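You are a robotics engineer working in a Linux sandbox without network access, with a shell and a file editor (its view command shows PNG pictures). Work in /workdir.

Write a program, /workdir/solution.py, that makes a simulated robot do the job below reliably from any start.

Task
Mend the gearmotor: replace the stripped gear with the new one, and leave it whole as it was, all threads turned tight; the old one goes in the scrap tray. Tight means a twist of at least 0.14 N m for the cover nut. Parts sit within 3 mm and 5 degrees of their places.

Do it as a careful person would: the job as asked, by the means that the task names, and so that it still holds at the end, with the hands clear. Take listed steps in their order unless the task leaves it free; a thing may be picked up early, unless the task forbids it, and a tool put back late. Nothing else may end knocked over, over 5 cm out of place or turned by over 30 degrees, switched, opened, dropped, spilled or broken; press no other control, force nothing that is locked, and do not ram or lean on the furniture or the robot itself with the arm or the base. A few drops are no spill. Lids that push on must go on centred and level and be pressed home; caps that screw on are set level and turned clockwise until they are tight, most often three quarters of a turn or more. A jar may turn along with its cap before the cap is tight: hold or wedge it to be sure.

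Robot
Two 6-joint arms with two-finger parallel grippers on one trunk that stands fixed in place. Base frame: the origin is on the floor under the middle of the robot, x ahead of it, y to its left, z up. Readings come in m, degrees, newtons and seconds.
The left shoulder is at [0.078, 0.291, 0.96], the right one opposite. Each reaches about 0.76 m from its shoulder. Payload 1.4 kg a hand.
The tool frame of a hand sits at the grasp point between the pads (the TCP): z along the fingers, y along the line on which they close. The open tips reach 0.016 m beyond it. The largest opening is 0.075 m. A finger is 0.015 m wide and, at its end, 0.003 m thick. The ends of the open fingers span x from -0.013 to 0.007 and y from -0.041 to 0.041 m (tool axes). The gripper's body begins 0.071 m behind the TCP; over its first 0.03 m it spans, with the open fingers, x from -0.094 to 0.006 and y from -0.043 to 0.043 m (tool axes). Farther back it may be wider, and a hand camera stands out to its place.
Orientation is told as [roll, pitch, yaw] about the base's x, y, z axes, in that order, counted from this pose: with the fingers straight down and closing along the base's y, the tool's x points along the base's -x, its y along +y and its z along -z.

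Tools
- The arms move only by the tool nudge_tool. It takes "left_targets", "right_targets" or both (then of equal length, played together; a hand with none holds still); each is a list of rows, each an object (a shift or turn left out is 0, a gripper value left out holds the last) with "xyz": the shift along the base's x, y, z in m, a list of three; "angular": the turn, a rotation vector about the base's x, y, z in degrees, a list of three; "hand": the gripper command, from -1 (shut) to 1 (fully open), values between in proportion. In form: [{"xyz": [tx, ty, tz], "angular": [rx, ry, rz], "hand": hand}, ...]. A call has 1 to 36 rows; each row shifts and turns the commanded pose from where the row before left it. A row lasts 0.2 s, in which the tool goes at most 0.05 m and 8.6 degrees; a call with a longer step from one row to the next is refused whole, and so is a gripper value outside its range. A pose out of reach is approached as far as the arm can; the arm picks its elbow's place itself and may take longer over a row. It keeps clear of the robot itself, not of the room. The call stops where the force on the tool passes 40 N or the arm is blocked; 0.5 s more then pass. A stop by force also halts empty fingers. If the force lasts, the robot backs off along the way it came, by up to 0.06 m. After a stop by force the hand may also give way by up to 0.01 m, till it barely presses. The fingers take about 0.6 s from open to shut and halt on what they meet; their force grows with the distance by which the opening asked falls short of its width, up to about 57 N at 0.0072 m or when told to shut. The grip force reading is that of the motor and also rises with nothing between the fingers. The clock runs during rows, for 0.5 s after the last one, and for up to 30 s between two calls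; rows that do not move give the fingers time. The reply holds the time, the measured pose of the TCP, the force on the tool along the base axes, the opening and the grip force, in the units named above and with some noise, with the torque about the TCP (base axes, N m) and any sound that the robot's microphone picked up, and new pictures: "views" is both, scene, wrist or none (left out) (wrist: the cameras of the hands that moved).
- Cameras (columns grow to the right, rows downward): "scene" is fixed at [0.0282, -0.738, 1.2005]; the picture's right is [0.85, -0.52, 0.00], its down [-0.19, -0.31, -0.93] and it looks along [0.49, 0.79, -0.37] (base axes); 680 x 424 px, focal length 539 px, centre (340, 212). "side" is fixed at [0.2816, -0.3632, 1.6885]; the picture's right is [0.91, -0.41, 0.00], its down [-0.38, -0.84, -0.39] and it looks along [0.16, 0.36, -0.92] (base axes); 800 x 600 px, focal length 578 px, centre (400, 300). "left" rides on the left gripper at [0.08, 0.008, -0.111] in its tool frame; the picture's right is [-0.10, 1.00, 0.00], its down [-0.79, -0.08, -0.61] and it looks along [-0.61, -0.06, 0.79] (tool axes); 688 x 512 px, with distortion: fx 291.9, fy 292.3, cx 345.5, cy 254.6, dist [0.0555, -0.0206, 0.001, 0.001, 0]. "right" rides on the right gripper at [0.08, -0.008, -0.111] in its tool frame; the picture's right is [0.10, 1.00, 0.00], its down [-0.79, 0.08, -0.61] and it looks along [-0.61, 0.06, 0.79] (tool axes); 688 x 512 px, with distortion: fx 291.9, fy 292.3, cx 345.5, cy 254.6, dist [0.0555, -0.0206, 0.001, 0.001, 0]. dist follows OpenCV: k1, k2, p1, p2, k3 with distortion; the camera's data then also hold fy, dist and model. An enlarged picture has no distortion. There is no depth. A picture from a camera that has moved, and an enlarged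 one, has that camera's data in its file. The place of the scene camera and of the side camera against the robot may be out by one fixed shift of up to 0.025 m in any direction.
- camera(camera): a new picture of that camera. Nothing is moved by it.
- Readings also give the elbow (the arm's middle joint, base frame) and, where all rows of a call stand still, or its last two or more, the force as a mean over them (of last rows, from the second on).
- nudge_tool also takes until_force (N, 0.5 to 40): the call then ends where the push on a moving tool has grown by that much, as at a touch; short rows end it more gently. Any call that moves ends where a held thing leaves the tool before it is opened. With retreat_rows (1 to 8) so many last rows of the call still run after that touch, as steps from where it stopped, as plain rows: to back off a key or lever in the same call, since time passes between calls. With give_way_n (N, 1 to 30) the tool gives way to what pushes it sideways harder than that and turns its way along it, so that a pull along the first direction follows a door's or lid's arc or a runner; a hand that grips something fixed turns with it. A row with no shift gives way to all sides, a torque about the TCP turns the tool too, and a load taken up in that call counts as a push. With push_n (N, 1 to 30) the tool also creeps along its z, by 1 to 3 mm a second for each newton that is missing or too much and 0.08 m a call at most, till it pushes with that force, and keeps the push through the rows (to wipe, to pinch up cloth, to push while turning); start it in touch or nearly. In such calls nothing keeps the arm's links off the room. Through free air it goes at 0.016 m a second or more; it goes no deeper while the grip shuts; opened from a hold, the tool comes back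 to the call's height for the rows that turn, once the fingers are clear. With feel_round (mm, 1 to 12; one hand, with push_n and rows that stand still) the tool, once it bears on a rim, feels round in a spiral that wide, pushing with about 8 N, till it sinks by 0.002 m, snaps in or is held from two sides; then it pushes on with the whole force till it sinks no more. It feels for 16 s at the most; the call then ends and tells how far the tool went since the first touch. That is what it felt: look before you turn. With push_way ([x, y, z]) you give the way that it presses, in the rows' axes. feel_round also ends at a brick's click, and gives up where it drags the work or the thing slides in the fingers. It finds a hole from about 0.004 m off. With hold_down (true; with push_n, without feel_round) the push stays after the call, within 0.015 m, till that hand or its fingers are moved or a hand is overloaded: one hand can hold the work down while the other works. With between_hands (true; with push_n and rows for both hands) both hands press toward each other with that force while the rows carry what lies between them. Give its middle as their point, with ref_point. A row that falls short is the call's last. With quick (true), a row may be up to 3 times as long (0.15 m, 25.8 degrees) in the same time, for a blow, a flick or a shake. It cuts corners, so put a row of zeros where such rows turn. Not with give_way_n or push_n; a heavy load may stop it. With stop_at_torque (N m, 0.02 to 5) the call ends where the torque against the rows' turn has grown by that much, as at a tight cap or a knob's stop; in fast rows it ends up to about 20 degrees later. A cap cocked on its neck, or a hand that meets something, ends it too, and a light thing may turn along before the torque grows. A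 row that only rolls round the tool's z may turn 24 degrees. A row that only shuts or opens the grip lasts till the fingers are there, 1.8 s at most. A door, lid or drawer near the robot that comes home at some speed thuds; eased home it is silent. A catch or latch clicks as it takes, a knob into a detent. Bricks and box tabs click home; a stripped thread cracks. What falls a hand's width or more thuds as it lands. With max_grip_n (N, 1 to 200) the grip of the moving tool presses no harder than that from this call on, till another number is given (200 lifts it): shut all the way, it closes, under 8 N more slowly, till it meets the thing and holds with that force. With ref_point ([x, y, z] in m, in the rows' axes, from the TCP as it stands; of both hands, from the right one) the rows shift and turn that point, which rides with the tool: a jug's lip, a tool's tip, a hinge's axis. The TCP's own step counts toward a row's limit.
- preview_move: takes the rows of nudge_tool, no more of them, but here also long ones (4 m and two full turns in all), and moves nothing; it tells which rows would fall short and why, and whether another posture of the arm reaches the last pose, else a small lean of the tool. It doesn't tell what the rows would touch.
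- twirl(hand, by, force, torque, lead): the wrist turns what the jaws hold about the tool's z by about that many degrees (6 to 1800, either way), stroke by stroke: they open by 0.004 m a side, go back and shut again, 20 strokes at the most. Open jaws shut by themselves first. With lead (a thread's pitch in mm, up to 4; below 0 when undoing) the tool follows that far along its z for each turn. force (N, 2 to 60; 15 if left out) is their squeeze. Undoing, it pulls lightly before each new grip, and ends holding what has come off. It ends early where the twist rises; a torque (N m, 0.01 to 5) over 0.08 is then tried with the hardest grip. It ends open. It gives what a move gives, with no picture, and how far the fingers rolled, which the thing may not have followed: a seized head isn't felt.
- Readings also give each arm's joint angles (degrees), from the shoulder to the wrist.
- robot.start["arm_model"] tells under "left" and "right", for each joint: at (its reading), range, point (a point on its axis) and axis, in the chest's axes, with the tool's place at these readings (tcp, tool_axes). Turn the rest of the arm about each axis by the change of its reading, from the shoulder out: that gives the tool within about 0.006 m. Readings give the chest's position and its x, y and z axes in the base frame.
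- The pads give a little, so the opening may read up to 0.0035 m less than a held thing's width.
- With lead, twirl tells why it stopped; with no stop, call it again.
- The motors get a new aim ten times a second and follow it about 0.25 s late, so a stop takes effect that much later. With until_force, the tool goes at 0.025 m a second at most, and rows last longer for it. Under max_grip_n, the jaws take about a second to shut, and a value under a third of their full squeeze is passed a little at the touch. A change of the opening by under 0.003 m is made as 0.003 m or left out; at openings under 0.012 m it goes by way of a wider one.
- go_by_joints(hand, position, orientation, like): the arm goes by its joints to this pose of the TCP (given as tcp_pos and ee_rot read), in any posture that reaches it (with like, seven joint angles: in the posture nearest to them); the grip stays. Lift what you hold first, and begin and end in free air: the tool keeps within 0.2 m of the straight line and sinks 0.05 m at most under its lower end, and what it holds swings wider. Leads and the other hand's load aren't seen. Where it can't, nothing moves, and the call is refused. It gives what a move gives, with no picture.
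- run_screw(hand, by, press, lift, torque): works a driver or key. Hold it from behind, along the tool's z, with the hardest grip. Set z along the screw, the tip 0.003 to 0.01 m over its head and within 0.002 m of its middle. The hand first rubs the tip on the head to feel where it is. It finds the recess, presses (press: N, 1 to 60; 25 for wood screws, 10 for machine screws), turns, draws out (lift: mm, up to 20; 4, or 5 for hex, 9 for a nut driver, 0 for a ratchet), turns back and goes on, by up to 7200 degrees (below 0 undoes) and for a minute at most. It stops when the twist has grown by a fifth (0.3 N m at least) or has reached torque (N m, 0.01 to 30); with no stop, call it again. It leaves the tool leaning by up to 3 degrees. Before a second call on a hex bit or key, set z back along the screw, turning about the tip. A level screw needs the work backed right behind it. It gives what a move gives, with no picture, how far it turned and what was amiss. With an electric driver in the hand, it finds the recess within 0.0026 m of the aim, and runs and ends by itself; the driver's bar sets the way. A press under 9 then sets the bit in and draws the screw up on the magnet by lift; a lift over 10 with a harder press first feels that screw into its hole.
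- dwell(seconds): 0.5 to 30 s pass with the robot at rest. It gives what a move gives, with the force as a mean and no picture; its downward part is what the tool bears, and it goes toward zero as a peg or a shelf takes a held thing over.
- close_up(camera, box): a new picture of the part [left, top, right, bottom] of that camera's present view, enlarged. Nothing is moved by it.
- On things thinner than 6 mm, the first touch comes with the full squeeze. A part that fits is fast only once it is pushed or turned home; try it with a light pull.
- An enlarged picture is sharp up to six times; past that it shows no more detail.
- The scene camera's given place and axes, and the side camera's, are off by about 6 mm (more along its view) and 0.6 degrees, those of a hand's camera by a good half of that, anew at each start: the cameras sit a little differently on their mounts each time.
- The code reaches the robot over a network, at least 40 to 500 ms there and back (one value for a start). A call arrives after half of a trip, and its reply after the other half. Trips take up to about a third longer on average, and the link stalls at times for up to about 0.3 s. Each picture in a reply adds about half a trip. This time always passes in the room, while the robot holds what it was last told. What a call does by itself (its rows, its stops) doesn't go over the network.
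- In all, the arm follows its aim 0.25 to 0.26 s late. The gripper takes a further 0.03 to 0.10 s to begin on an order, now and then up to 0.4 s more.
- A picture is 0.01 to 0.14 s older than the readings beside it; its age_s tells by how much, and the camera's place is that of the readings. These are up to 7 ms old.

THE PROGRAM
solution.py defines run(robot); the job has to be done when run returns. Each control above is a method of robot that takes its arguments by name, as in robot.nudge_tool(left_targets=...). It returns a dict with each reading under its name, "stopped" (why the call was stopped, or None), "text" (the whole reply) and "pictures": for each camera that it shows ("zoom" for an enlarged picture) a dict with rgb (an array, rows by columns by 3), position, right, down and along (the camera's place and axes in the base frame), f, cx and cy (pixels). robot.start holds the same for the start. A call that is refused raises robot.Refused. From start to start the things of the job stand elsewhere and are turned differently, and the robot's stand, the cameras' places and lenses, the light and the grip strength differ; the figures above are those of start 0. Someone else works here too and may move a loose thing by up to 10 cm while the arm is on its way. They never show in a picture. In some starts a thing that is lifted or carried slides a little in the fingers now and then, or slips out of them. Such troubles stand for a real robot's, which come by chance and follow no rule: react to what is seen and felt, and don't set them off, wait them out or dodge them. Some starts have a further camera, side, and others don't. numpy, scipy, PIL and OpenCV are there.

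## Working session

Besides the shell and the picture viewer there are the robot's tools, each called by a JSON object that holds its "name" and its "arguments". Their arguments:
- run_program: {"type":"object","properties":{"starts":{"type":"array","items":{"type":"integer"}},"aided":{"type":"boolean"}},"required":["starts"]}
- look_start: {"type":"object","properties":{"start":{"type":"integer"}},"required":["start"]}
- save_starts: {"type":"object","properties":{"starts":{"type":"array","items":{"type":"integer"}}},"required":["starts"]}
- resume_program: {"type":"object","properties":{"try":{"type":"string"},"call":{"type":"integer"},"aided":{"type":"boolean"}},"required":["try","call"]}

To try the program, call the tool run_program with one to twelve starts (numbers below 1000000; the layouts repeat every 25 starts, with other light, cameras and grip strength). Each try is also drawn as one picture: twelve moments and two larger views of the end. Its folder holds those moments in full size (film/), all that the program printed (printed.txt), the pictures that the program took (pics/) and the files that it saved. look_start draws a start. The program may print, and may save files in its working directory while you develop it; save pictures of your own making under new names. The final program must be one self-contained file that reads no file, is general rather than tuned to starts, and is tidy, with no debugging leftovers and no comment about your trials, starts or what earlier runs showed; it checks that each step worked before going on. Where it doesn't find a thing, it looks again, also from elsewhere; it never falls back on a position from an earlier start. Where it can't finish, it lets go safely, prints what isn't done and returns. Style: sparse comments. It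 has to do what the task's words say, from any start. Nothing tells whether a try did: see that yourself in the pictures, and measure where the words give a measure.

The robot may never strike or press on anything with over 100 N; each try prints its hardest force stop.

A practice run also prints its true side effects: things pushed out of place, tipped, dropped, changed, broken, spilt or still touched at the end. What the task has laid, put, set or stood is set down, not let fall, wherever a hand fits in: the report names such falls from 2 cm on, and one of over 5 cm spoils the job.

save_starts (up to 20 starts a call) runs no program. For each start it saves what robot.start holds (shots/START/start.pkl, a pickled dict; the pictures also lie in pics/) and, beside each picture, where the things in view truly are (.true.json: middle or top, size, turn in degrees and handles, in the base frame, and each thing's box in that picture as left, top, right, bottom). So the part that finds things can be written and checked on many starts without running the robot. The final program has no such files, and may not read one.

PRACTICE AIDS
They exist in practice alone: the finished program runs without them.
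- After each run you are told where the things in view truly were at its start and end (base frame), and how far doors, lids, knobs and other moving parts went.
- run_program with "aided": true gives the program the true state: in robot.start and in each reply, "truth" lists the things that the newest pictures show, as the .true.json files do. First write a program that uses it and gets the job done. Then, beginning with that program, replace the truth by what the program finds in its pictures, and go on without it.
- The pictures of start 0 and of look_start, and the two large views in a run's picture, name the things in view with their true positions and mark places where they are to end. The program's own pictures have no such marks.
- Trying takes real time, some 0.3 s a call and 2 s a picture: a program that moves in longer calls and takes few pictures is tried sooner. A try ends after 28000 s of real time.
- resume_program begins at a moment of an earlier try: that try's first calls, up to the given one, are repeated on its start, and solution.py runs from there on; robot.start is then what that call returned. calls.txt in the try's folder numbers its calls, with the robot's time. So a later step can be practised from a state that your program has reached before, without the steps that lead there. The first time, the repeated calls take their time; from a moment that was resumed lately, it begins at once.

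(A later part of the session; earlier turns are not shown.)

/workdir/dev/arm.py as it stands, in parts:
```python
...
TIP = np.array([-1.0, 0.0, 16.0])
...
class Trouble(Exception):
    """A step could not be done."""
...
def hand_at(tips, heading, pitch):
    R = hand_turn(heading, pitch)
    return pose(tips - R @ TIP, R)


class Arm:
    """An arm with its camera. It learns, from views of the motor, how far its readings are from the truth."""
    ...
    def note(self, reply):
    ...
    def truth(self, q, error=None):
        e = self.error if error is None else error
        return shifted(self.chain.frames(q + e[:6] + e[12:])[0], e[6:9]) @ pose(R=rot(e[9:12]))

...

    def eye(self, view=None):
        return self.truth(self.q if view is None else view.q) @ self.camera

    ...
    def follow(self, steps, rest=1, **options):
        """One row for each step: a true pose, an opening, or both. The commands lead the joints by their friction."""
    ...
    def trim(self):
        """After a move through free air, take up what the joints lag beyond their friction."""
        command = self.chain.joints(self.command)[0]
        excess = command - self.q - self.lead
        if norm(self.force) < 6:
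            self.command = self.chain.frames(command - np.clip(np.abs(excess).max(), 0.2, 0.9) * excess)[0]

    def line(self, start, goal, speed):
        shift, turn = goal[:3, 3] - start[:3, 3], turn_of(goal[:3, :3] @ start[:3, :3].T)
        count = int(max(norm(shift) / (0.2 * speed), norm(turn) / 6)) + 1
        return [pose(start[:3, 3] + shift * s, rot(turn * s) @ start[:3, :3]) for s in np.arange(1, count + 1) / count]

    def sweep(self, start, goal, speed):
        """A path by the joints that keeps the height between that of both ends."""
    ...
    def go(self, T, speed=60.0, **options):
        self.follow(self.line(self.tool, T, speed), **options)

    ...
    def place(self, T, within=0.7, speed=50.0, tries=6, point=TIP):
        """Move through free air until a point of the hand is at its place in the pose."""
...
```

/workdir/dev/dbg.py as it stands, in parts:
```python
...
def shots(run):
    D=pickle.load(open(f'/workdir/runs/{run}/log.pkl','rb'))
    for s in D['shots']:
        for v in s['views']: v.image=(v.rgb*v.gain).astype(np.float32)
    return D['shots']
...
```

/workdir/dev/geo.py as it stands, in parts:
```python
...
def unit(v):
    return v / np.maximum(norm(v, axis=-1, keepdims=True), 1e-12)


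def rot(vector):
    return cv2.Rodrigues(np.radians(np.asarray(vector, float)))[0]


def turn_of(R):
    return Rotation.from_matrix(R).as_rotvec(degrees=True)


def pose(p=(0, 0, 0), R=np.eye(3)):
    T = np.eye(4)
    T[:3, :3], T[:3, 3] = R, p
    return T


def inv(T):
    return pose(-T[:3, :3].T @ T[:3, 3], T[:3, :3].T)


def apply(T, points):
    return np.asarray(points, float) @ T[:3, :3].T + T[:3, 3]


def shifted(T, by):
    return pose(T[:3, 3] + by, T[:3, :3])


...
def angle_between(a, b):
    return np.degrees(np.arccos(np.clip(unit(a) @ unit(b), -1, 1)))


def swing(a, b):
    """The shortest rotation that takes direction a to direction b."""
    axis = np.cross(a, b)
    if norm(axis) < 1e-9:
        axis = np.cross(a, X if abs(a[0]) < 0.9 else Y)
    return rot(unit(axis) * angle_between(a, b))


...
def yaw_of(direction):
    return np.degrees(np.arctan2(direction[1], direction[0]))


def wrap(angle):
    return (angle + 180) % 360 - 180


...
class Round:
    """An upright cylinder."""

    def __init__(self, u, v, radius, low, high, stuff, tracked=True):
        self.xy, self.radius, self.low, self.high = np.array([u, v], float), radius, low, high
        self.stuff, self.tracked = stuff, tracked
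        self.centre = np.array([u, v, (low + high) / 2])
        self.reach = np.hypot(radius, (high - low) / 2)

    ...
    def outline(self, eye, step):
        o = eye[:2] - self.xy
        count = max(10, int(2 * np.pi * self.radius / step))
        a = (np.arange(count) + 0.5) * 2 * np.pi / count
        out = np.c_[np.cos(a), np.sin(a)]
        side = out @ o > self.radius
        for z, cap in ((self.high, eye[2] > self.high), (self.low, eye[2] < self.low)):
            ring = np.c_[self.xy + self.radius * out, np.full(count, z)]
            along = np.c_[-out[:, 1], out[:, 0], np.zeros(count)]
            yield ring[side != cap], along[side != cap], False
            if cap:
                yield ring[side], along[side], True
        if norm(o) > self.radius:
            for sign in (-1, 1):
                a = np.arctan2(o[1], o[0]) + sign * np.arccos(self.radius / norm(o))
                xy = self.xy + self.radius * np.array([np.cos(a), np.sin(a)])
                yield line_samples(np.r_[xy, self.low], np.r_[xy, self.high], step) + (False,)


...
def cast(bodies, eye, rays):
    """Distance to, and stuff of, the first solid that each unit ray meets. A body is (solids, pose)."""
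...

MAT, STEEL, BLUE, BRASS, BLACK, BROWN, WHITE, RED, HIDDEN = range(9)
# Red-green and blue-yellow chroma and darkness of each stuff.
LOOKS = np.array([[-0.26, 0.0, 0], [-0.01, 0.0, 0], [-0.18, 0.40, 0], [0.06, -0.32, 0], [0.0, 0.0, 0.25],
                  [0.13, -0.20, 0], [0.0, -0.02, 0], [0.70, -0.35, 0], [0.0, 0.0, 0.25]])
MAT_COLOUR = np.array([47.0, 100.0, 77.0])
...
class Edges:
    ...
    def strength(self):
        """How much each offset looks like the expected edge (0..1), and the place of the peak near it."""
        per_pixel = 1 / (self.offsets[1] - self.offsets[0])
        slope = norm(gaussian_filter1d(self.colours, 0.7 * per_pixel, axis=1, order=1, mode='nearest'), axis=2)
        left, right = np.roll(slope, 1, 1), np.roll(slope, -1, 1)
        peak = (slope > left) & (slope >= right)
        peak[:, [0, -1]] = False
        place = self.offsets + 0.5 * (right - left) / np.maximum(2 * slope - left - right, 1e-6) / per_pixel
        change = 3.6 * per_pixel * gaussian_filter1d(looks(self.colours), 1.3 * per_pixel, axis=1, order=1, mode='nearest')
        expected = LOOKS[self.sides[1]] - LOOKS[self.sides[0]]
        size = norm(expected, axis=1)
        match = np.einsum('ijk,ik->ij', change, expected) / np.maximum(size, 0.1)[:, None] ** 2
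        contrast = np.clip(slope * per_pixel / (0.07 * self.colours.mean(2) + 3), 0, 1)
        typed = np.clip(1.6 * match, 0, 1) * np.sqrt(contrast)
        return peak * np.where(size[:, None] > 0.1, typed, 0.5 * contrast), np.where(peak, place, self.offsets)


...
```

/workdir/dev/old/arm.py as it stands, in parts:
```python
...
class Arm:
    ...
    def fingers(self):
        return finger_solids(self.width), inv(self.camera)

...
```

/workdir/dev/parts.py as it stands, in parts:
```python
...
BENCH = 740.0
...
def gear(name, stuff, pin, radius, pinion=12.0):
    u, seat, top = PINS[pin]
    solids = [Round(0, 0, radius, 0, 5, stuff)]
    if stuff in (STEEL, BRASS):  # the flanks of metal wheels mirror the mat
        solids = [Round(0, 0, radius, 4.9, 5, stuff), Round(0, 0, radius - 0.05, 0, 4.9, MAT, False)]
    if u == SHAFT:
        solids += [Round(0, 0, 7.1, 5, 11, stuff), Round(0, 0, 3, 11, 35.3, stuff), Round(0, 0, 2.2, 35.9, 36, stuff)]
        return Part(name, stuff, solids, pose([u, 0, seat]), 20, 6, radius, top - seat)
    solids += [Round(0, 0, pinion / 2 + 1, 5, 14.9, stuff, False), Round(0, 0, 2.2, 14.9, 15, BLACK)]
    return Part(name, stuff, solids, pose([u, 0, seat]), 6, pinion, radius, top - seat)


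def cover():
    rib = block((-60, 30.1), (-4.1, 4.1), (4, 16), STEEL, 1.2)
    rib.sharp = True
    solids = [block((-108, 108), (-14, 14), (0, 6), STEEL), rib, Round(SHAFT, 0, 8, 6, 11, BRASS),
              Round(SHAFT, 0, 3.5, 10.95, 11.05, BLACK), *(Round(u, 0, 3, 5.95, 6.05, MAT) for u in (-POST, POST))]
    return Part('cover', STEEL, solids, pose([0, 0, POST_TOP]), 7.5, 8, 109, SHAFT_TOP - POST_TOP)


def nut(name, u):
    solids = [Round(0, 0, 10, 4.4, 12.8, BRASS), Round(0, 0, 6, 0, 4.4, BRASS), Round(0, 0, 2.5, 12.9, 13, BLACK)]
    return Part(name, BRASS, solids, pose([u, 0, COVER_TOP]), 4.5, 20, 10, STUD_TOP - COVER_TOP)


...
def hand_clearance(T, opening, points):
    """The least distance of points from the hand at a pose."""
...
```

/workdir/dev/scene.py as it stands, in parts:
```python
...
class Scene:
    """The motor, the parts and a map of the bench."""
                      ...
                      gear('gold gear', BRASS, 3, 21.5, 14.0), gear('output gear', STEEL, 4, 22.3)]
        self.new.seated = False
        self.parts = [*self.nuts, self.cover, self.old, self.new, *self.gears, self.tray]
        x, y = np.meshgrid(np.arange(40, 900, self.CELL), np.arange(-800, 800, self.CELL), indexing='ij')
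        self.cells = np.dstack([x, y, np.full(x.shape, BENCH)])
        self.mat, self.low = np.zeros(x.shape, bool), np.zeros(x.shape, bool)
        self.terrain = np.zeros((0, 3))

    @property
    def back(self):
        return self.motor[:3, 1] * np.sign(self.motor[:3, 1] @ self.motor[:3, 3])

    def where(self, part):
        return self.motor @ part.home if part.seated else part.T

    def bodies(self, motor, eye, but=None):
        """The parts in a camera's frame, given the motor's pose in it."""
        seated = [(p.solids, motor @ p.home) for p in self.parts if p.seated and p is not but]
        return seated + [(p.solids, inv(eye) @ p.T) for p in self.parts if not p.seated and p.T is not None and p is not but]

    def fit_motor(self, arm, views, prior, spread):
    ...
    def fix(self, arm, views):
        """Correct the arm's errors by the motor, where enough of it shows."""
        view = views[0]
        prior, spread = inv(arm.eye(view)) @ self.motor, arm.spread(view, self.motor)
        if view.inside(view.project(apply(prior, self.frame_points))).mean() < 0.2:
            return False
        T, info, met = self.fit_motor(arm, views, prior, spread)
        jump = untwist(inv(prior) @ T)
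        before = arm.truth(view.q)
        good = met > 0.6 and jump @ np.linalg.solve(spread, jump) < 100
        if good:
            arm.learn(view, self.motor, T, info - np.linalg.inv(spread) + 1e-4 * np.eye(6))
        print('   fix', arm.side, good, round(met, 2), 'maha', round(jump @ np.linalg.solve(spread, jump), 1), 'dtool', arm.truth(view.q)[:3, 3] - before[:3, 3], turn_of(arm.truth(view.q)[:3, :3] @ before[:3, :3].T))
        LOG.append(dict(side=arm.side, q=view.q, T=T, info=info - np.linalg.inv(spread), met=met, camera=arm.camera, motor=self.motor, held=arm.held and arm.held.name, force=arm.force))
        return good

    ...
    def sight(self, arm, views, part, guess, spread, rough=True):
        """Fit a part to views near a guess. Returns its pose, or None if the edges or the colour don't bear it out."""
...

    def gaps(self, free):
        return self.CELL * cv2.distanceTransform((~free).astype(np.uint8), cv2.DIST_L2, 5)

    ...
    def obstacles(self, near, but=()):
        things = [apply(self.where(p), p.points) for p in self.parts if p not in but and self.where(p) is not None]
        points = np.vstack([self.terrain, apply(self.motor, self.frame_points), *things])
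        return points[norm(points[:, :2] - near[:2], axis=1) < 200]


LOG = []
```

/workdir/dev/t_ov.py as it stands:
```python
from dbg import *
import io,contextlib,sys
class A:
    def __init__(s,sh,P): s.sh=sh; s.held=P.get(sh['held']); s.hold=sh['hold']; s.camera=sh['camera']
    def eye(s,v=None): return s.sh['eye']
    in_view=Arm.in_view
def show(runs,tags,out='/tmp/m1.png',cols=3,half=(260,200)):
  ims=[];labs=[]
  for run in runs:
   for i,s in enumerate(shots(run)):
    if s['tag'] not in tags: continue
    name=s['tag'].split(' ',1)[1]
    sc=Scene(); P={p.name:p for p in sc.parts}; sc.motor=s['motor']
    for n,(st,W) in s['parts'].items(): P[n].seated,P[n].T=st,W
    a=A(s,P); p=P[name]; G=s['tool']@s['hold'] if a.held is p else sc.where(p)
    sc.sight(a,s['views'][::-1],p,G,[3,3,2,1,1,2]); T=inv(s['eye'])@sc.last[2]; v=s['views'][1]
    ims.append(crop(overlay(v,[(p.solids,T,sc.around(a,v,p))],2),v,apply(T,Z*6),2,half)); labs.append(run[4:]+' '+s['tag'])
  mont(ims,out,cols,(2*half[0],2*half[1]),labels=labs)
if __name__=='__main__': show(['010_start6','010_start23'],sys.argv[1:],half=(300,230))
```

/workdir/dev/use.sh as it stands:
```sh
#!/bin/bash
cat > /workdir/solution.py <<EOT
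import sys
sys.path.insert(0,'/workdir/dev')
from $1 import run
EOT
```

View /tmp/m1.png

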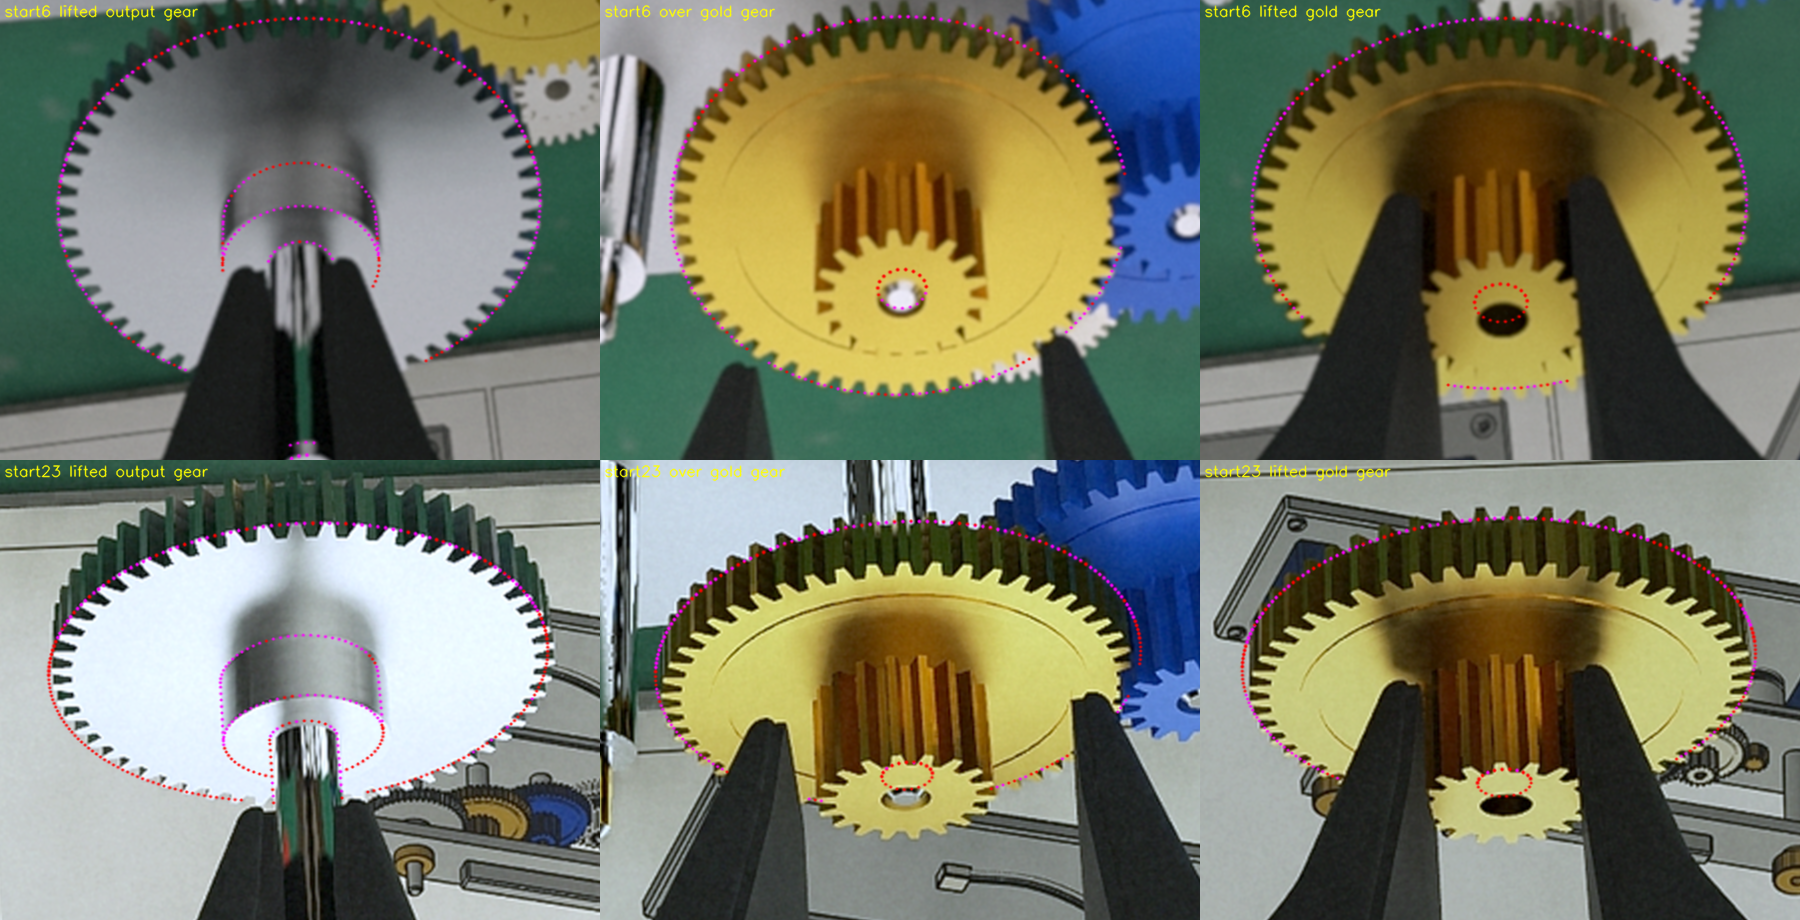

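```bash
cd /workdir/dev; python3 - <<'E'
s=open('geo.py').read()
s=s.replace('''    def __init__(self, u, v, radius, low, high, stuff, tracked=True):
        self.xy, self.radius, self.low, self.high = np.array([u, v], float), radius, low, high
        self.stuff, self.tracked = stuff, tracked''','''    def __init__(self, u, v, radius, low, high, stuff, tracked=True, samples=10):
        self.xy, self.radius, self.low, self.high = np.array([u, v], float), radius, low, high
        self.stuff, self.tracked, self.samples = stuff, tracked, samples''')
s=s.replace("count = max(10, int(2 * np.pi * self.radius / step))","count = max(self.samples, int(2 * np.pi * self.radius / step))")
s=s.replace("MAT, STEEL, BLUE, BRASS, BLACK, BROWN, WHITE, RED, HIDDEN = range(9)","MAT, STEEL, BLUE, BRASS, BLACK, BROWN, WHITE, RED, FLANK, HIDDEN = range(10)")
s=s.replace("[0.70, -0.35, 0], [0.0, 0.0, 0.25]])","[0.70, -0.35, 0], [-0.16, -0.08, 0.17], [0.0, 0.0, 0.25]])")
open('geo.py','w').write(s)
s=open('parts.py').read()
s=s.replace("Round(0, 0, radius - 0.05, 0, 4.9, MAT, False)]","Round(0, 0, radius, 0, 4.9, FLANK)]").replace("[Round(0, 0, radius, 4.9, 5, stuff), ","[Round(0, 0, radius, 4.9, 5, stuff, False), ")
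s=s.replace("Round(0, 0, 2.2, 14.9, 15, BLACK)]","Round(0, 0, 2.2, 14.9, 15, BLACK, samples=40)]")
open('parts.py','w').write(s)
E
grep -n "cap\b" geo.py | head; python3 t_sight.py | grep -v -E "^(nut|cover)"; python3 t_ov.py 'over gold gear' 'lifted gold gear' 'lifted output gear' >/dev/null
```

```text
156:        for z, cap in ((self.high, eye[2] > self.high), (self.low, eye[2] < self.low)):
159:            yield ring[side != cap], along[side != cap], False
160:            if cap:
black gear    gripped  0.60/0.97 (-0.2,0.4,-0.4) off4:0.0 neg 0.03/0.03 || 0.77/0.93 (0.3,-0.5,1.0) off4:0.0 neg 0.17/0.00
black gear    lifted   0.67/0.93 (0.2,0.3,-0.6) off4:0.0 neg 0.01/0.00 || 0.80/0.96 (0.2,-0.1,-0.0) off4:0.0 neg 0.27/0.36
black gear    over     0.63/0.95 (0.6,0.3,0.4) off4:0.1 neg 0.05/0.00 || 0.79/0.94 (-0.3,-0.5,0.8) off4:0.1 neg 0.15/0.03
black gear    parked   0.77/0.91 (0.3,0.6,0.8) off4:0.0 neg 0.02/0.00 || 0.79/0.89 (3.8,0.6,1.9) off4:0.0 neg 0.09/0.03
blue gear     gripped  0.68/0.98 (0.5,0.1,0.6) off4:0.0 neg 0.10/0.13 || 0.62/0.97 (0.6,0.0,0.4) off4:0.0 neg 0.08/0.02
blue gear     lifted   0.53/0.98 (0.3,0.2,0.2) off4:0.6 neg 0.12/0.04 || 0.57/0.98 (0.2,0.2,0.0) off4:0.1 neg 0.07/0.01
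blue gear     over     0.71/0.99 (3.0,-1.7,2.5) off4:0.0 neg 0.02/0.00 || 0.69/0.98 (-0.3,-0.2,-0.1) off4:0.1 neg 0.28/0.00
blue gear     parked   0.58/0.99 (0.4,-0.1,1.1) off4:0.1 neg 0.01/0.02 || 0.55/0.98 (2.0,1.1,2.0) off4:0.0 neg 0.03/0.06
gold gear     gripped  0.60/0.78 (0.0,0.4,0.5) off4:0.0 neg 0.12/0.00 || 0.68/0.80 (-0.3,0.2,0.4) off4:0.0 neg 0.56/0.14
gold gear     lifted   0.57/0.79 (-0.0,0.1,0.6) off4:0.0 neg 0.07/0.01 || 0.64/0.73 (-0.5,-0.0,0.1) off4:0.0 neg 0.06/0.01
gold gear     over     0.62/0.86 (-0.2,0.7,0.8) off4:0.0 neg 0.00/0.02 || 0.65/0.83 (0.5,-0.3,-0.6) off4:0.6 neg 0.05/0.00
gold gear     parked   0.71/0.87 (-1.5,-0.2,1.2) off4:0.0 neg 0.02/0.01 || 0.83/0.85 (-0.1,0.6,1.0) off4:0.0 neg 0.07/0.02
output gear   gripped  0.49/0.95 (-0.4,3.8,-1.5) off4:3.7 neg 0.20/0.71 || 0.47/0.89 (-0.5,1.0,-0.5) off4:0.3 neg 0.20/0.82
output gear   lifted   0.60/0.88 (0.2,0.3,0.3) off4:0.0 neg 0.15/0.12 || 0.48/0.89 (0.3,0.2,-0.3) off4:0.0 neg 0.22/0.90
output gear   over     0.64/0.94 (1.1,-0.4,0.2) off4:0.0 neg 0.05/0.16 || 0.45/0.88 (1.4,3.0,-1.6) off4:3.3 neg 0.21/0.95
output gear   parked   0.68/0.94 (-0.0,-0.6,1.6) off4:0.0 neg 0.19/0.25 || 0.65/0.86 (1.8,-0.7,1.9) off4:0.0 neg 0.15/0.21
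stripped gear gripped  0.52/0.96 (-0.2,0.3,0.5) off4:0.1 neg 0.04/0.00 || 0.63/0.98 (2.2,2.2,-1.1) off4:0.2 neg 0.09/0.00
stripped gear lifted   0.51/0.98 (2.4,1.6,-2.4) off4:0.1 neg 0.00/0.00 || 0.51/0.97 (-0.3,0.7,0.8) off4:0.1 neg 0.21/0.02
stripped gear over     0.68/0.99 (2.9,0.4,-2.0) off4:0.1 neg 0.00/0.00 || 0.69/0.99 (2.2,1.0,-1.5) off4:1.3 neg 0.11/0.00
stripped gear parked   0.60/0.97 (0.5,1.4,-0.8) off4:0.4 neg 0.00/0.00 || 0.57/0.98 (3.6,1.8,-1.0) off4:1.1 neg 0.18/0.05
```

```bash
cd /workdir/dev; python3 t_ov.py 'lifted stripped gear' 'lifted blue gear' 'gripped output gear' 
```

```text
   sight output gear met 0.49 colour 0.95 d [-0.39  3.75 -1.51 -1.04  1.54  0.  ]
   sight blue gear met 0.53 colour 0.98 d [ 0.34  0.23  0.19  1.58  1.64 -0.  ]
   sight stripped gear met 0.51 colour 0.98 d [ 2.39  1.57 -2.38  0.99  0.89 -0.  ]
   sight output gear met 0.47 colour 0.89 d [-0.47  0.97 -0.49  0.24 -1.14  0.  ]
   sight blue gear met 0.57 colour 0.98 d [ 0.21  0.21  0.02 -0.97  0.29  0.  ]
   sight stripped gear met 0.51 colour 0.97 d [-0.3   0.69  0.78 -0.23  0.99  0.  ]
```

View /tmp/m1.png

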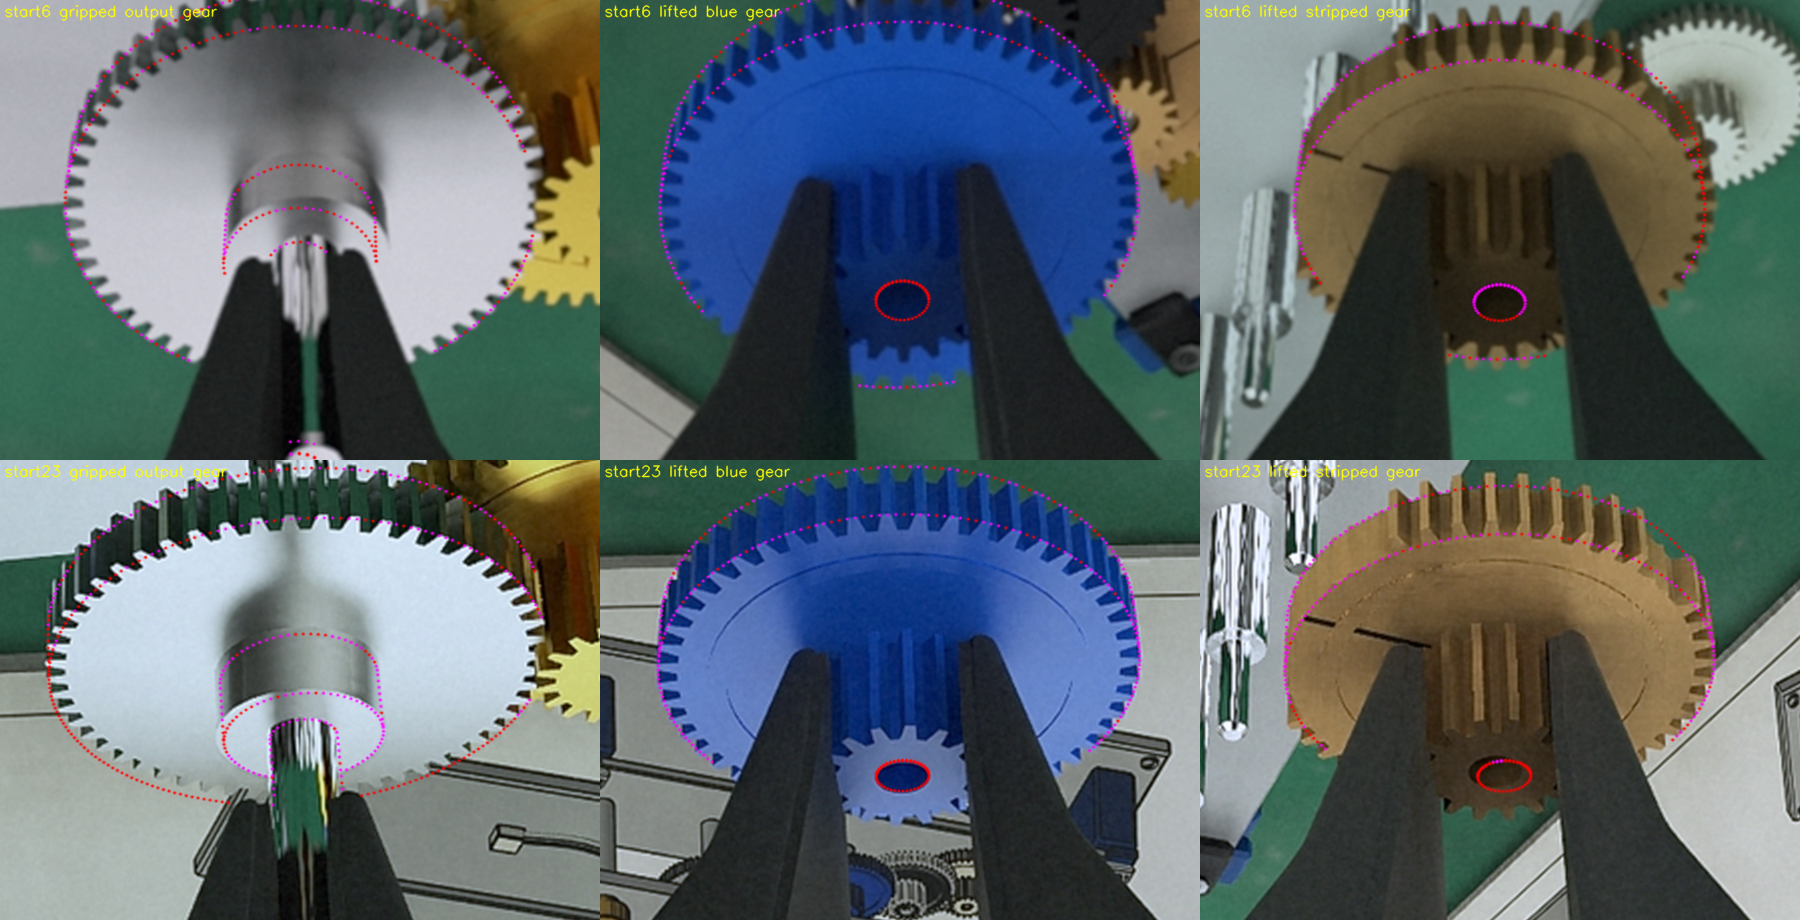

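```bash
cd /workdir/dev; python3 - <<'E'
s=open('geo.py').read()
s=s.replace("RED, FLANK, HIDDEN","RED, SHADE, HIDDEN").replace("[-0.16, -0.08, 0.17]","[np.nan, np.nan, 0.15]")
s=s.replace("expected = LOOKS[self.sides[1]] - LOOKS[self.sides[0]]","expected = np.nan_to_num(LOOKS[self.sides[1]] - LOOKS[self.sides[0]])")
open('geo.py','w').write(s)
s=open('parts.py').read()
s=s.replace("FLANK","SHADE").replace("15, BLACK, samples=40)","15, SHADE, samples=24)").replace("12.9, 13, BLACK)","12.9, 13, SHADE)").replace("11.05, BLACK)","11.05, SHADE)")
open('parts.py','w').write(s)
E
cat > t_sight2.py <<'E'
from t_ov import *
import copy,scene as SC,parts as PP
rng=np.random.default_rng(0)
def small(v,k):
    w=copy.copy(v); w.image=cv2.resize(v.image,None,fx=k,fy=k,interpolation=cv2.INTER_AREA); w.size=np.array(w.image.shape[1::-1]); w.f=v.f*k; w.c=(v.c+.5)*k-.5; return w
S=shots('010_start6')+shots('010_start23')
def test(k,dr,sz,both=False):
  R={}
  for s in S:
    if ' ' not in s['tag']: continue
    kind,name=s['tag'].split(' ',1)
    if kind not in('over','gripped','lifted') or 'gear' not in name: continue
    sc=Scene(); P={p.name:p for p in sc.parts}; sc.motor=s['motor']
    for n,(st,W) in s['parts'].items(): P[n].seated,P[n].T=st,W
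    a=A(s,P); p=P[name]; G=s['tool']@s['hold'] if a.held else sc.where(p)
    for so in p.solids:
        if so.radius>15: so.radius+=dr
    views=[s['views'][0]] if k==0 else [small(s['views'][1],k)]
    for d in range(2):
        g=shifted(G,rot(Z*rng.uniform(0,360))@X*3)
        with contextlib.redirect_stdout(io.StringIO()): sc.sight(a,views,p,g,[3,3,sz,.7,.7,2])
        R.setdefault(name,[]).append((*sc.last[:2],*((inv(s['eye'])@sc.last[2])-(inv(s['eye'])@G))[:3,3]))
  print(f'k {k:.2f} dr {dr} sz {sz}:',' '.join(f'{n[:4]} m{np.min(np.array(v)[:,0]):.2f}/{np.mean(np.array(v)[:,0]):.2f} d{np.mean(np.array(v)[:,4]):+.1f}±{np.std(np.array(v)[:,4]):.1f} l{np.sqrt((np.array(v)[:,2:4]**2).sum(1)).max():.1f}' for n,v in R.items()))
if __name__=='__main__':
  for k,dr in[(1,0),(.5,0),(.5,-.7),(.33,-.3),(.33,-.7),(0,-.3),(0,-.7),(.25,-.5)]: test(k,dr,3)
  for k,dr in[(1,0),(.5,0),(.33,-.5),(0,-.5)]: test(k,dr,.7)
E
python3 t_sight2.py
```

```text
k 1.00 dr 0 sz 3: outp m0.35/0.48 d+1.4±1.9 l1.7 gold m0.63/0.68 d-0.1±0.3 l1.1 blue m0.48/0.69 d-1.0±1.5 l0.9 blac m0.55/0.65 d-0.0±0.5 l1.1 stri m0.55/0.61 d+1.8±2.1 l1.1
k 0.50 dr 0 sz 3: outp m0.57/0.68 d+1.3±1.7 l1.6 gold m0.77/0.84 d+0.4±0.3 l1.0 blue m0.65/0.79 d-0.1±1.1 l0.8 blac m0.73/0.79 d+0.3±0.3 l1.4 stri m0.61/0.73 d+0.1±3.4 l3.0
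k 0.50 dr -0.7 sz 3: outp m0.49/0.62 d-0.5±2.7 l1.9 gold m0.65/0.83 d-2.9±1.7 l1.6 blue m0.61/0.80 d-5.0±1.6 l1.1 blac m0.70/0.78 d-4.4±0.5 l2.1 stri m0.54/0.71 d-3.0±3.0 l2.6
k 0.33 dr -0.3 sz 3: outp m0.57/0.70 d+1.6±1.5 l1.6 gold m0.79/0.87 d+0.6±1.0 l1.1 blue m0.63/0.82 d-1.2±0.8 l1.1 blac m0.68/0.82 d-0.6±0.9 l1.7 stri m0.52/0.79 d-1.7±1.9 l2.6
k 0.33 dr -0.7 sz 3: outp m0.57/0.72 d+0.4±1.4 l1.6 gold m0.77/0.86 d-1.1±1.3 l1.3 blue m0.65/0.81 d-3.3±0.9 l1.1 blac m0.64/0.81 d-2.8±0.9 l1.8 stri m0.61/0.78 d-3.2±2.1 l2.7
k 0.00 dr -0.3 sz 3: outp m0.58/0.68 d+1.1±0.9 l1.7 gold m0.69/0.80 d+0.3±0.9 l1.2 blue m0.62/0.73 d-1.4±1.3 l1.2 blac m0.72/0.82 d+0.4±1.2 l1.4 stri m0.58/0.78 d-2.2±1.0 l2.3
k 0.00 dr -0.7 sz 3: outp m0.58/0.68 d-0.7±0.7 l2.0 gold m0.67/0.78 d-1.7±0.7 l1.6 blue m0.60/0.73 d-3.4±1.5 l1.4 blac m0.73/0.81 d-1.9±1.2 l1.6 stri m0.60/0.75 d-3.6±1.7 l2.4
k 0.25 dr -0.5 sz 3: outp m0.61/0.74 d+1.2±1.0 l1.6 gold m0.69/0.86 d+0.7±0.5 l1.2 blue m0.61/0.77 d-2.3±1.8 l1.5 blac m0.69/0.85 d-0.7±1.1 l1.7 stri m0.63/0.81 d-2.4±1.8 l2.7
k 1.00 dr 0 sz 0.7: outp m0.34/0.47 d+1.1±1.5 l1.7 gold m0.47/0.66 d+0.1±0.7 l1.3 blue m0.45/0.67 d-0.8±1.4 l0.9 blac m0.47/0.65 d+0.1±0.5 l1.1 stri m0.49/0.60 d+1.2±1.6 l1.2
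k 0.50 dr 0 sz 0.7: outp m0.58/0.70 d+0.4±0.2 l1.6 gold m0.77/0.84 d+0.3±0.3 l1.0 blue m0.64/0.80 d+0.1±0.3 l0.7 blac m0.73/0.79 d+0.4±0.3 l1.3 stri m0.65/0.73 d+1.3±0.6 l1.3
k 0.33 dr -0.5 sz 0.7: outp m0.58/0.71 d+0.6±0.6 l1.6 gold m0.77/0.86 d+0.1±0.8 l1.2 blue m0.60/0.79 d-0.7±0.5 l1.0 blac m0.67/0.82 d-0.2±0.6 l1.4 stri m0.52/0.74 d+0.8±0.9 l2.4
k 0.00 dr -0.5 sz 0.7: outp m0.57/0.68 d+0.3±0.6 l1.8 gold m0.66/0.79 d+0.0±0.7 l1.2 blue m0.58/0.72 d-0.8±0.5 l0.8 blac m0.76/0.82 d+0.1±0.6 l1.3 stri m0.45/0.67 d+0.6±0.6 l2.1
```

```bash
cd /workdir/dev; cat > hands.py <<'E'
from scene import *
# ---------------------------------------------------------------- handling

CRUISE = BENCH + 128
PITCHES = (0, 10, 20, 30, 40)


def turned(T, heading):
    """The pose of a round part, spun about its own axis to a heading."""
    return pose(T[:3, 3], swing(Z, T[:3, 2]) @ rot(Z * heading))


class Hands:
    """Moving the arms about, and taking and setting down parts. A hold is a part's pose in the hand."""

    def __init__(self, robot):
        self.robot, self.scene = robot, Scene()
        self.arms, self.busy = [Arm(robot, 'left'), Arm(robot, 'right')], None

    def st(self, arm, tag):  # dev
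        P = apply(inv(self.scene.motor), arm.tips if arm.held is None else arm.load[:3, 3]) if self.scene.motor is not None else ''  # dev
        print(f'{arm.reply["time"]:7.1f}', arm.side[0], tag, P, 'w', round(arm.width, 1), 'F', arm.force, 'T', arm.torque, arm.reply.get('sound') or '')  # dev

    def lookout(self, arm, azimuth, reach=290.0, height=245.0, pitch=8.0):
        azimuth *= np.sign(arm.chain.base[1])
        return hand_at(arm.chain.base * [1, 1, 0] + rot(Z * azimuth) @ [reach, 0, BENCH + height], azimuth, pitch)

    def aloft(self, arm, T):
        """The pose, raised till the fingers and their load pass over the motor."""
        lowest = apply(T, TIP)[2] if arm.held is None else (T @ arm.hold)[2, 3]
        return shifted(T, Z * max(0.0, CRUISE - lowest))

    def use(self, arm):
        if self.busy not in (None, arm):
            self.travel(self.busy, self.lookout(self.busy, 25, 250), 200)
        self.busy = arm

    def travel(self, arm, T, speed=150.0, opening=None):
        """Go up, over and down to a pose."""
        start = arm.tool
        if norm((T - start)[:2, 3]) < 8 and norm(turn_of(T[:3, :3] @ start[:3, :3].T)) < 8:
            steps = arm.line(start, T, speed / 2)
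        else:
            up, over = self.aloft(arm, start), self.aloft(arm, T)
            steps = arm.line(start, up, speed / 2) + [up] * int(up[2, 3] > start[2, 3] + 5) + arm.sweep(up, over, speed)
            if over[2, 3] > T[2, 3] + 1:
                steps += [over] + arm.line(over, T, speed / 2)
        if opening is not None:
            steps[len(steps) // 2] = (steps[len(steps) // 2], opening)
        arm.follow(steps)
        arm.trim()

    # Choosing how to hold

    def holds(self, part, pitches=PITCHES):
        return [inv(hand_at(Z * (part.height + 5 * np.sin(np.radians(pitch))), heading, pitch))
                for pitch in pitches for heading in ((0, 180) if part is self.scene.cover else (0,))]

    def way(self, arm, part, T, hold):
        """The best turn for a part at T in this hold, with a mark that is negative if it won't do."""
        scene, facing = self.scene, yaw_of(self.scene.back)
        points, best = None, (-9.0, T)
        for G in [T] if part is scene.cover else [turned(T, facing + turn) for turn in range(-165, 181, 15)]:
            H = G @ inv(hold)
            high = shifted(H, Z * max(0.0, CRUISE - T[2, 3]))
            slack = min(arm.slack(H), arm.slack(high))
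            if slack < 1:
                continue
            points = scene.obstacles(T[:3, 3], [part]) if points is None else points
            clear = min(hand_clearance(H, part.width + 11, points), hand_clearance(high, part.width + 11, points) - 5)
            eye = (shifted(H, 15 * Z) @ arm.camera)[:3, 3]
            sights = apply(T, part.points[::4]) - eye
            hidden = np.mean(cast([(scene.frame, scene.motor)], eye, unit(sights))[0] < norm(sights, axis=1) - 3)
            askance = abs(wrap(yaw_of(-H[:3, 0]) - facing)) / 300 + angle_between(H[:3, 2], -Z) / 200
            mark = min(slack / 16, 1) + min(clear / 8, 1) - askance - hidden / 2
            best = max(best, (mark if clear > 1 else min(mark, 0) + clear - 1.5, G), key=lambda way: way[0])
        return best

    def choose(self, part, places, arms=None):
        """The mark, arm and hold that serve best at all the places."""
        options = [(min(self.way(arm, part, T, hold)[0] for T in places), arm, hold)
                   for arm in arms or self.arms if arm.anchored for hold in self.holds(part)]
        print('   choose', part.name, ' '.join(f'{a.side[0]}{angle_between(h[2, :3], -Z):.0f}:{m:.2f}' for m, a, h in options if m > -9))  # dev
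        return max(options, key=lambda option: option[0] + 0.15 * (option[1] is self.busy and option[0] > 0))

    def spot(self, part, holds, near):
        """A free place on the bench that each (arm, hold) can serve."""
        scene = self.scene
        taken = ~scene.mat
        for other in scene.parts:
            if other is not part and not other.seated and other.T is not None:
                taken = taken | scene.footprint(other, other.T)
        room = scene.gaps(taken)
        long = part is scene.cover
        cells = scene.cells[::3, ::3][room[::3, ::3] > (14 if long else part.radius) + 20]
        cost = norm(cells[:, :2] - near[:2], axis=1) + 2 * np.maximum(0, (cells - scene.motor[:3, 3]) @ scene.back)
        best = (np.inf, None)
        for k in np.argsort(cost)[:1500]:
            for turn in (0, -30, 30, -60, 60, 90) if long else (0,):
                T = pose(cells[k], rot(Z * turn) @ scene.motor[:3, :3])
                price = cost[k] + abs(turn)
                if price > best[0]:
                    continue
                under = np.rint((apply(T, part.points)[:, :2] - scene.cells[0, 0, :2]) / scene.CELL).astype(int)
                if room[tuple(np.clip(under, 0, np.array(room.shape) - 1).T)].min() > 16:
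                    mark = min(self.way(arm, part, T, hold)[0] for arm, hold in holds)
                    if mark > 0:
                        best = min(best, (price + 250 * (2 - mark), T), key=lambda spot: spot[0])
            if cost[k] + 40 > best[0]:
                break
        if best[1] is None:
            raise Trouble(f'there is no free place for the {part.name}')
        return best[1]

    # Looking

    def look(self, arm, part, T, tag=''):
        """A close and a whole view of a part's place. They also correct the arm by the motor."""
        whole, middle = arm.look(), apply(T, Z * part.middle)
        zoom = norm(middle - arm.eye()[:3, 3]) / np.clip(6 * part.radius - 15, 55, 115)
        views = [arm.look(middle, np.clip(zoom, 1.3, 4)), whole]
        self.scene.fix(arm, views[::-1])
        SHOTS.append(dict(tag=tag + ' ' + part.name, views=views[::-1], eye=arm.eye(), camera=arm.camera, motor=self.scene.motor, held=arm.held and arm.held.name, hold=arm.hold, tool=arm.tool,  # dev
                          parts={p.name: (p.seated, self.scene.where(p)) for p in self.scene.parts}))  # dev
        return views[::-1] if part.radius > 50 else views

    def check_place(self, arm, part, spread):
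        """See that a part is where it is thought to be, and correct that."""
        scene = self.scene
        T = scene.sight(arm, self.look(arm, part, scene.where(part), 'over'), part, scene.where(part), spread)
        if T is None:
            raise Trouble(f'the {part.name} is not where it was')
        part.T = T

    def check_hold(self, arm, spread=(2, 2, 1, 1, 1, 2)):
        """See how the part lies in the fingers."""
        part = arm.held
        T = self.scene.sight(arm, self.look(arm, part, arm.load, 'held'), part, arm.load, spread)
        if T is not None:
            arm.hold = inv(arm.tool) @ T
        return T is not None

    # Taking and setting down

    def take(self, arm, part, hold):
        scene = self.scene
        G = self.way(arm, part, scene.where(part), hold)[1]
        self.use(arm)
        self.travel(arm, self.aloft(arm, shifted(G @ inv(hold), 25 * Z)), opening=part.width + 11)

        def grasp(height):
            T = scene.where(part)
            return shifted(T if part is scene.cover else turned(T, yaw_of(G[:3, 0])), Z * height) @ inv(hold)

        if part.seated:
            scene.fix(arm, [arm.look()])
        else:
            self.check_place(arm, part, (5, 5, 2, 1, 1, 4))
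        arm.go(grasp(22), 80)
        self.check_place(arm, part, (1, 1, 0.5, 0.5, 0.5, 0.5) if part.seated else (3, 3, 1.5, 1, 1, 2))
        arm.place(grasp(5), 1.0)
        arm.place(grasp(0))
        self.st(arm, 'at ' + part.name)  # dev
        arm.follow([0.0])
        self.st(arm, 'gripped')  # dev
        self.lift(arm, part, grasp(0) @ hold)

    def lift(self, arm, part, T):
        """Raise the gripped part from its pose, straight up while it is on a pin."""
        if not part.width - 3.5 < arm.width < part.width + 2.5:
            raise Trouble(f'the fingers missed the {part.name}')
        arm.held, arm.hold = part, inv(arm.tool) @ T
        guided, part.seated, part.T = part.seated, False, None
        start = arm.tool
        if guided:
            arm.go(shifted(start, Z * (part.entry + 5)), 25)
            self.st(arm, 'drawn')  # dev
        arm.go(self.aloft(arm, shifted(start, 30 * Z)), 60)

    def release(self, arm, rise=30.0):
        part, start = arm.held, arm.tool
        arm.follow([shifted(start, 0.3 * Z), (shifted(start, 0.4 * Z), part.width + 11)], rest=2)
        arm.held = None
        arm.go(shifted(start, rise * Z))

    def set_down(self, arm, T):
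        part = arm.held
        G = self.way(arm, part, T, arm.hold)[1]
        self.travel(arm, shifted(G, 8 * Z) @ inv(arm.hold))
        for depth in (5, 9, 13):
            arm.go(shifted(G, -depth * Z) @ inv(arm.hold), 20)
            self.st(arm, f'down {depth}')  # dev
            if arm.load[2, 3] > G[2, 3] - depth + 2:
                break
        part.T = pose([*arm.load[:2, 3], G[2, 3]], G[:3, :3])
        self.release(arm)


SHOTS = []  # dev
E
python3 - <<'E'
s=open('arm.py').read()
s=s.replace('''    def eye(self, view=None):''','''    @property
    def load(self):
        return self.tool @ self.hold

    def eye(self, view=None):''')
open('arm.py','w').write(s)
s=open('scene.py').read()
s=s.replace('''    def gaps(self, free):''','''    def footprint(self, part, T):
        cells = np.rint((apply(T, part.points)[:, 1::-1] - self.cells[0, 0, 1::-1]) / self.CELL).astype(np.int32)
        return cv2.fillConvexPoly(np.zeros(self.mat.shape, np.uint8), cv2.convexHull(cells), 1) > 0

    def gaps(self, free):''')
s=s.replace('''        LOG.append(dict(side''','''        LOG.append(dict(side''')
s=s.replace("turn_of(arm.truth(view.q)[:3, :3] @ before[:3, :3].T))\n","turn_of(arm.truth(view.q)[:3, :3] @ before[:3, :3].T))  # dev\n").replace("force=arm.force))\n","force=arm.force))  # dev\n").replace("        before = arm.truth(view.q)\n","        before = arm.truth(view.q)  # dev\n").replace("LOG = []","LOG = []  # dev")
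open('scene.py','w').write(s)
E
mv job.py old/v2/job_v2.py; cat > job.py <<'E'
from hands import *
E
cat > exp7.py <<'E'
from job import *
import time,pickle,traceback,glob
np.set_printoptions(suppress=True,linewidth=200,precision=2)
class Old:
    pass
class U(pickle.Unpickler):
    def find_class(s,m,n): return Old if m in('job','arm','scene','parts','hands') else super().find_class(m,n)
def restore(robot,run,cls=Hands):
    o=U(open(f'/workdir/runs/{run}','rb')).load()
    h=cls.__new__(cls); h.robot=robot; sc=h.scene=Scene(); h.arms=[]
    for k in('motor','mat','low','terrain'): setattr(sc,k,getattr(o.scene,k))
    P={p.name:p for p in sc.parts}
    for p in o.scene.parts: P[p.name].seated,P[p.name].T=p.seated,p.T
    for b in o.arms:
        a=Arm.__new__(Arm); a.__dict__.update(b.__dict__); a.robot=robot; a.lead=np.zeros(6); a.note(robot.start); a.held=b.held and P[b.held.name]; h.arms.append(a)
        if b is o.busy: h.busy=a
    return h
def dump(h,name='state.pkl'):
    keep=[(a.robot,a.reply) for a in h.arms]; r=h.robot; h.robot=None
    for a in h.arms: a.robot=a.reply=None
    pickle.dump(h,open(name,'wb'))
    for a,(x,y) in zip(h.arms,keep): a.robot,a.reply=x,y
    h.robot=r
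def dump_shots():
    for s in SHOTS:
        for v in s['views']: v.image=None
    pickle.dump(dict(log=LOG,shots=SHOTS),open('log.pkl','wb'))
def text(arm): print('      text:',[l for l in arm.reply['text'].split('\n') if not l.startswith(('left_', 'right_', 'chest','time','left joints','right joints'))])
def spiral(radius,pitch=0.9,step=0.8):
    out=[];a=2.0
    while pitch*a/(2*np.pi)<radius:
        r=pitch*a/(2*np.pi); out.append(np.array([r*np.cos(a),r*np.sin(a),0])); a+=min(step/r,1.0)
    return out
def fetch(h,part,home):
    m,arm,hold=h.choose(part,[part.T,home]); h.take(arm,part,hold)
    G=h.way(arm,part,home,arm.hold)[1]
    h.travel(arm,shifted(G,Z*(part.entry+12))@inv(arm.hold)); h.check_hold(arm)
    G=h.way(arm,part,home,arm.hold)[1]
    at=lambda z,d=(0,0,0): shifted(G,Z*z+np.array(d,float))@inv(arm.hold)
    arm.place(at(part.entry+3),0.6,point=arm.hold[:3,3]); h.check_hold(arm,(1,1,.5,.5,.5,1)); h.st(arm,'hover')
    return arm,G,at
def probe(h,arm,G,at,d,search=None):
    e=arm.held.entry
    arm.place(at(e+3,d),0.5,point=arm.hold[:3,3]); h.st(arm,f'ready {d}')
    arm.go(at(e-5,d),15); h.st(arm,'   pushed')
    ok=lambda: arm.load[2,3]<G[2,3]+e-2.6
    if not ok() and search=='spiral':
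        arm.follow([at(e-5,np.add(d,s)) for s in spiral(3.0)]); h.st(arm,'   spiral')
    if not ok() and search=='feel':
        try: arm.follow([],rest=3,push_n=5,feel_round=4)
        except Trouble as t: print(t)
        text(arm); h.st(arm,'   felt'); arm.command=arm.reading.copy(); arm.go(at(e+4),30); arm.trim()
    return ok()
def run(robot):
    h=restore(robot,'010_start6/state.pkl'); sc=h.scene; arm=h.arms[0]
    try:
        arm.go(shifted(arm.tool,3*Z)); arm.trim()
        for part in [sc.old]+sc.gears+[sc.cover]:
            home=sc.motor@part.home
            arm,G,at=fetch(h,part,home); e=part.entry
            trials={sc.old:[((1,0,0),None),((-1,0,0),None),((0,1,0),None),((0,-1,0),None),((2,0,0),'spiral'),((0,-2,0),'spiral'),((-2,1,0),'feel'),((0,2.5,0),'feel')],
                    sc.gears[3]:[((1.5,0,0),'spiral'),((0,1.5,0),'spiral')],sc.cover:[((1.5,0,0),'spiral')]}.get(part,[])
            for d,search in trials:
                probe(h,arm,G,at,d,search); arm.go(at(e+3),30)
            if not probe(h,arm,G,at,(0,0,0),'spiral'): print('NOT IN')
            for z in ((12,8,-3) if part is sc.cover else (-3,)):
                arm.go(at(z),20); h.st(arm,f'   home {z}')
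            h.release(arm,22); part.seated=True
            try: h.check_place(arm,part,(1.5,1.5,1.5,1,1,1))
            except Trouble as t: print(t)
        dump(h)
        print('CALLS TO HERE',arm.reply['time'])
    except Exception: traceback.print_exc()
    dump_shots()
E
bash use.sh exp7; cd /workdir/dev; python3 - <<'E'
from exp7 import *
o=U(open('/workdir/runs/010_start6/state.pkl','rb')).load()
class R: pass
r=R(); r.start=o.arms[0].reply
h=restore(r,'010_start6/state.pkl'); sc=h.scene
for p in [sc.old]+sc.gears+[sc.cover]+sc.nuts: 
    t=time.time(); h.choose(p,[p.T,sc.motor@p.home]); print(time.time()-t)
print(len(spiral(3.0)))
E
```

```text
   choose stripped gear l0:1.54 l10:1.70 l20:1.65 l30:1.51 l40:1.47
0.2807323932647705
   choose black gear l0:1.44 l10:1.90 l20:1.85 l30:1.80 l40:1.75
0.2721843719482422
   choose blue gear l0:1.55 l10:1.90 l20:1.85 l30:1.75 l40:1.75
0.25545454025268555
   choose gold gear l0:1.60 l10:1.95 l20:1.90 l30:1.75 l40:1.78
0.2701888084411621
   choose output gear l0:1.35 l10:1.95 l20:1.90 l30:1.85 l40:1.80
0.24754810333251953
   choose cover l0:1.42 l0:1.60 l10:1.54 l10:1.32 l20:1.38 l20:0.96 l30:0.94
0.04086923599243164
   choose first nut l0:1.66 l10:1.88 l20:1.85 l30:1.85 l40:1.76
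0.23794794082641602
   choose second nut l0:1.33 l10:1.90 l20:1.90 l30:1.85 l40:1.76 r40:1.65
0.23765850067138672
40
```

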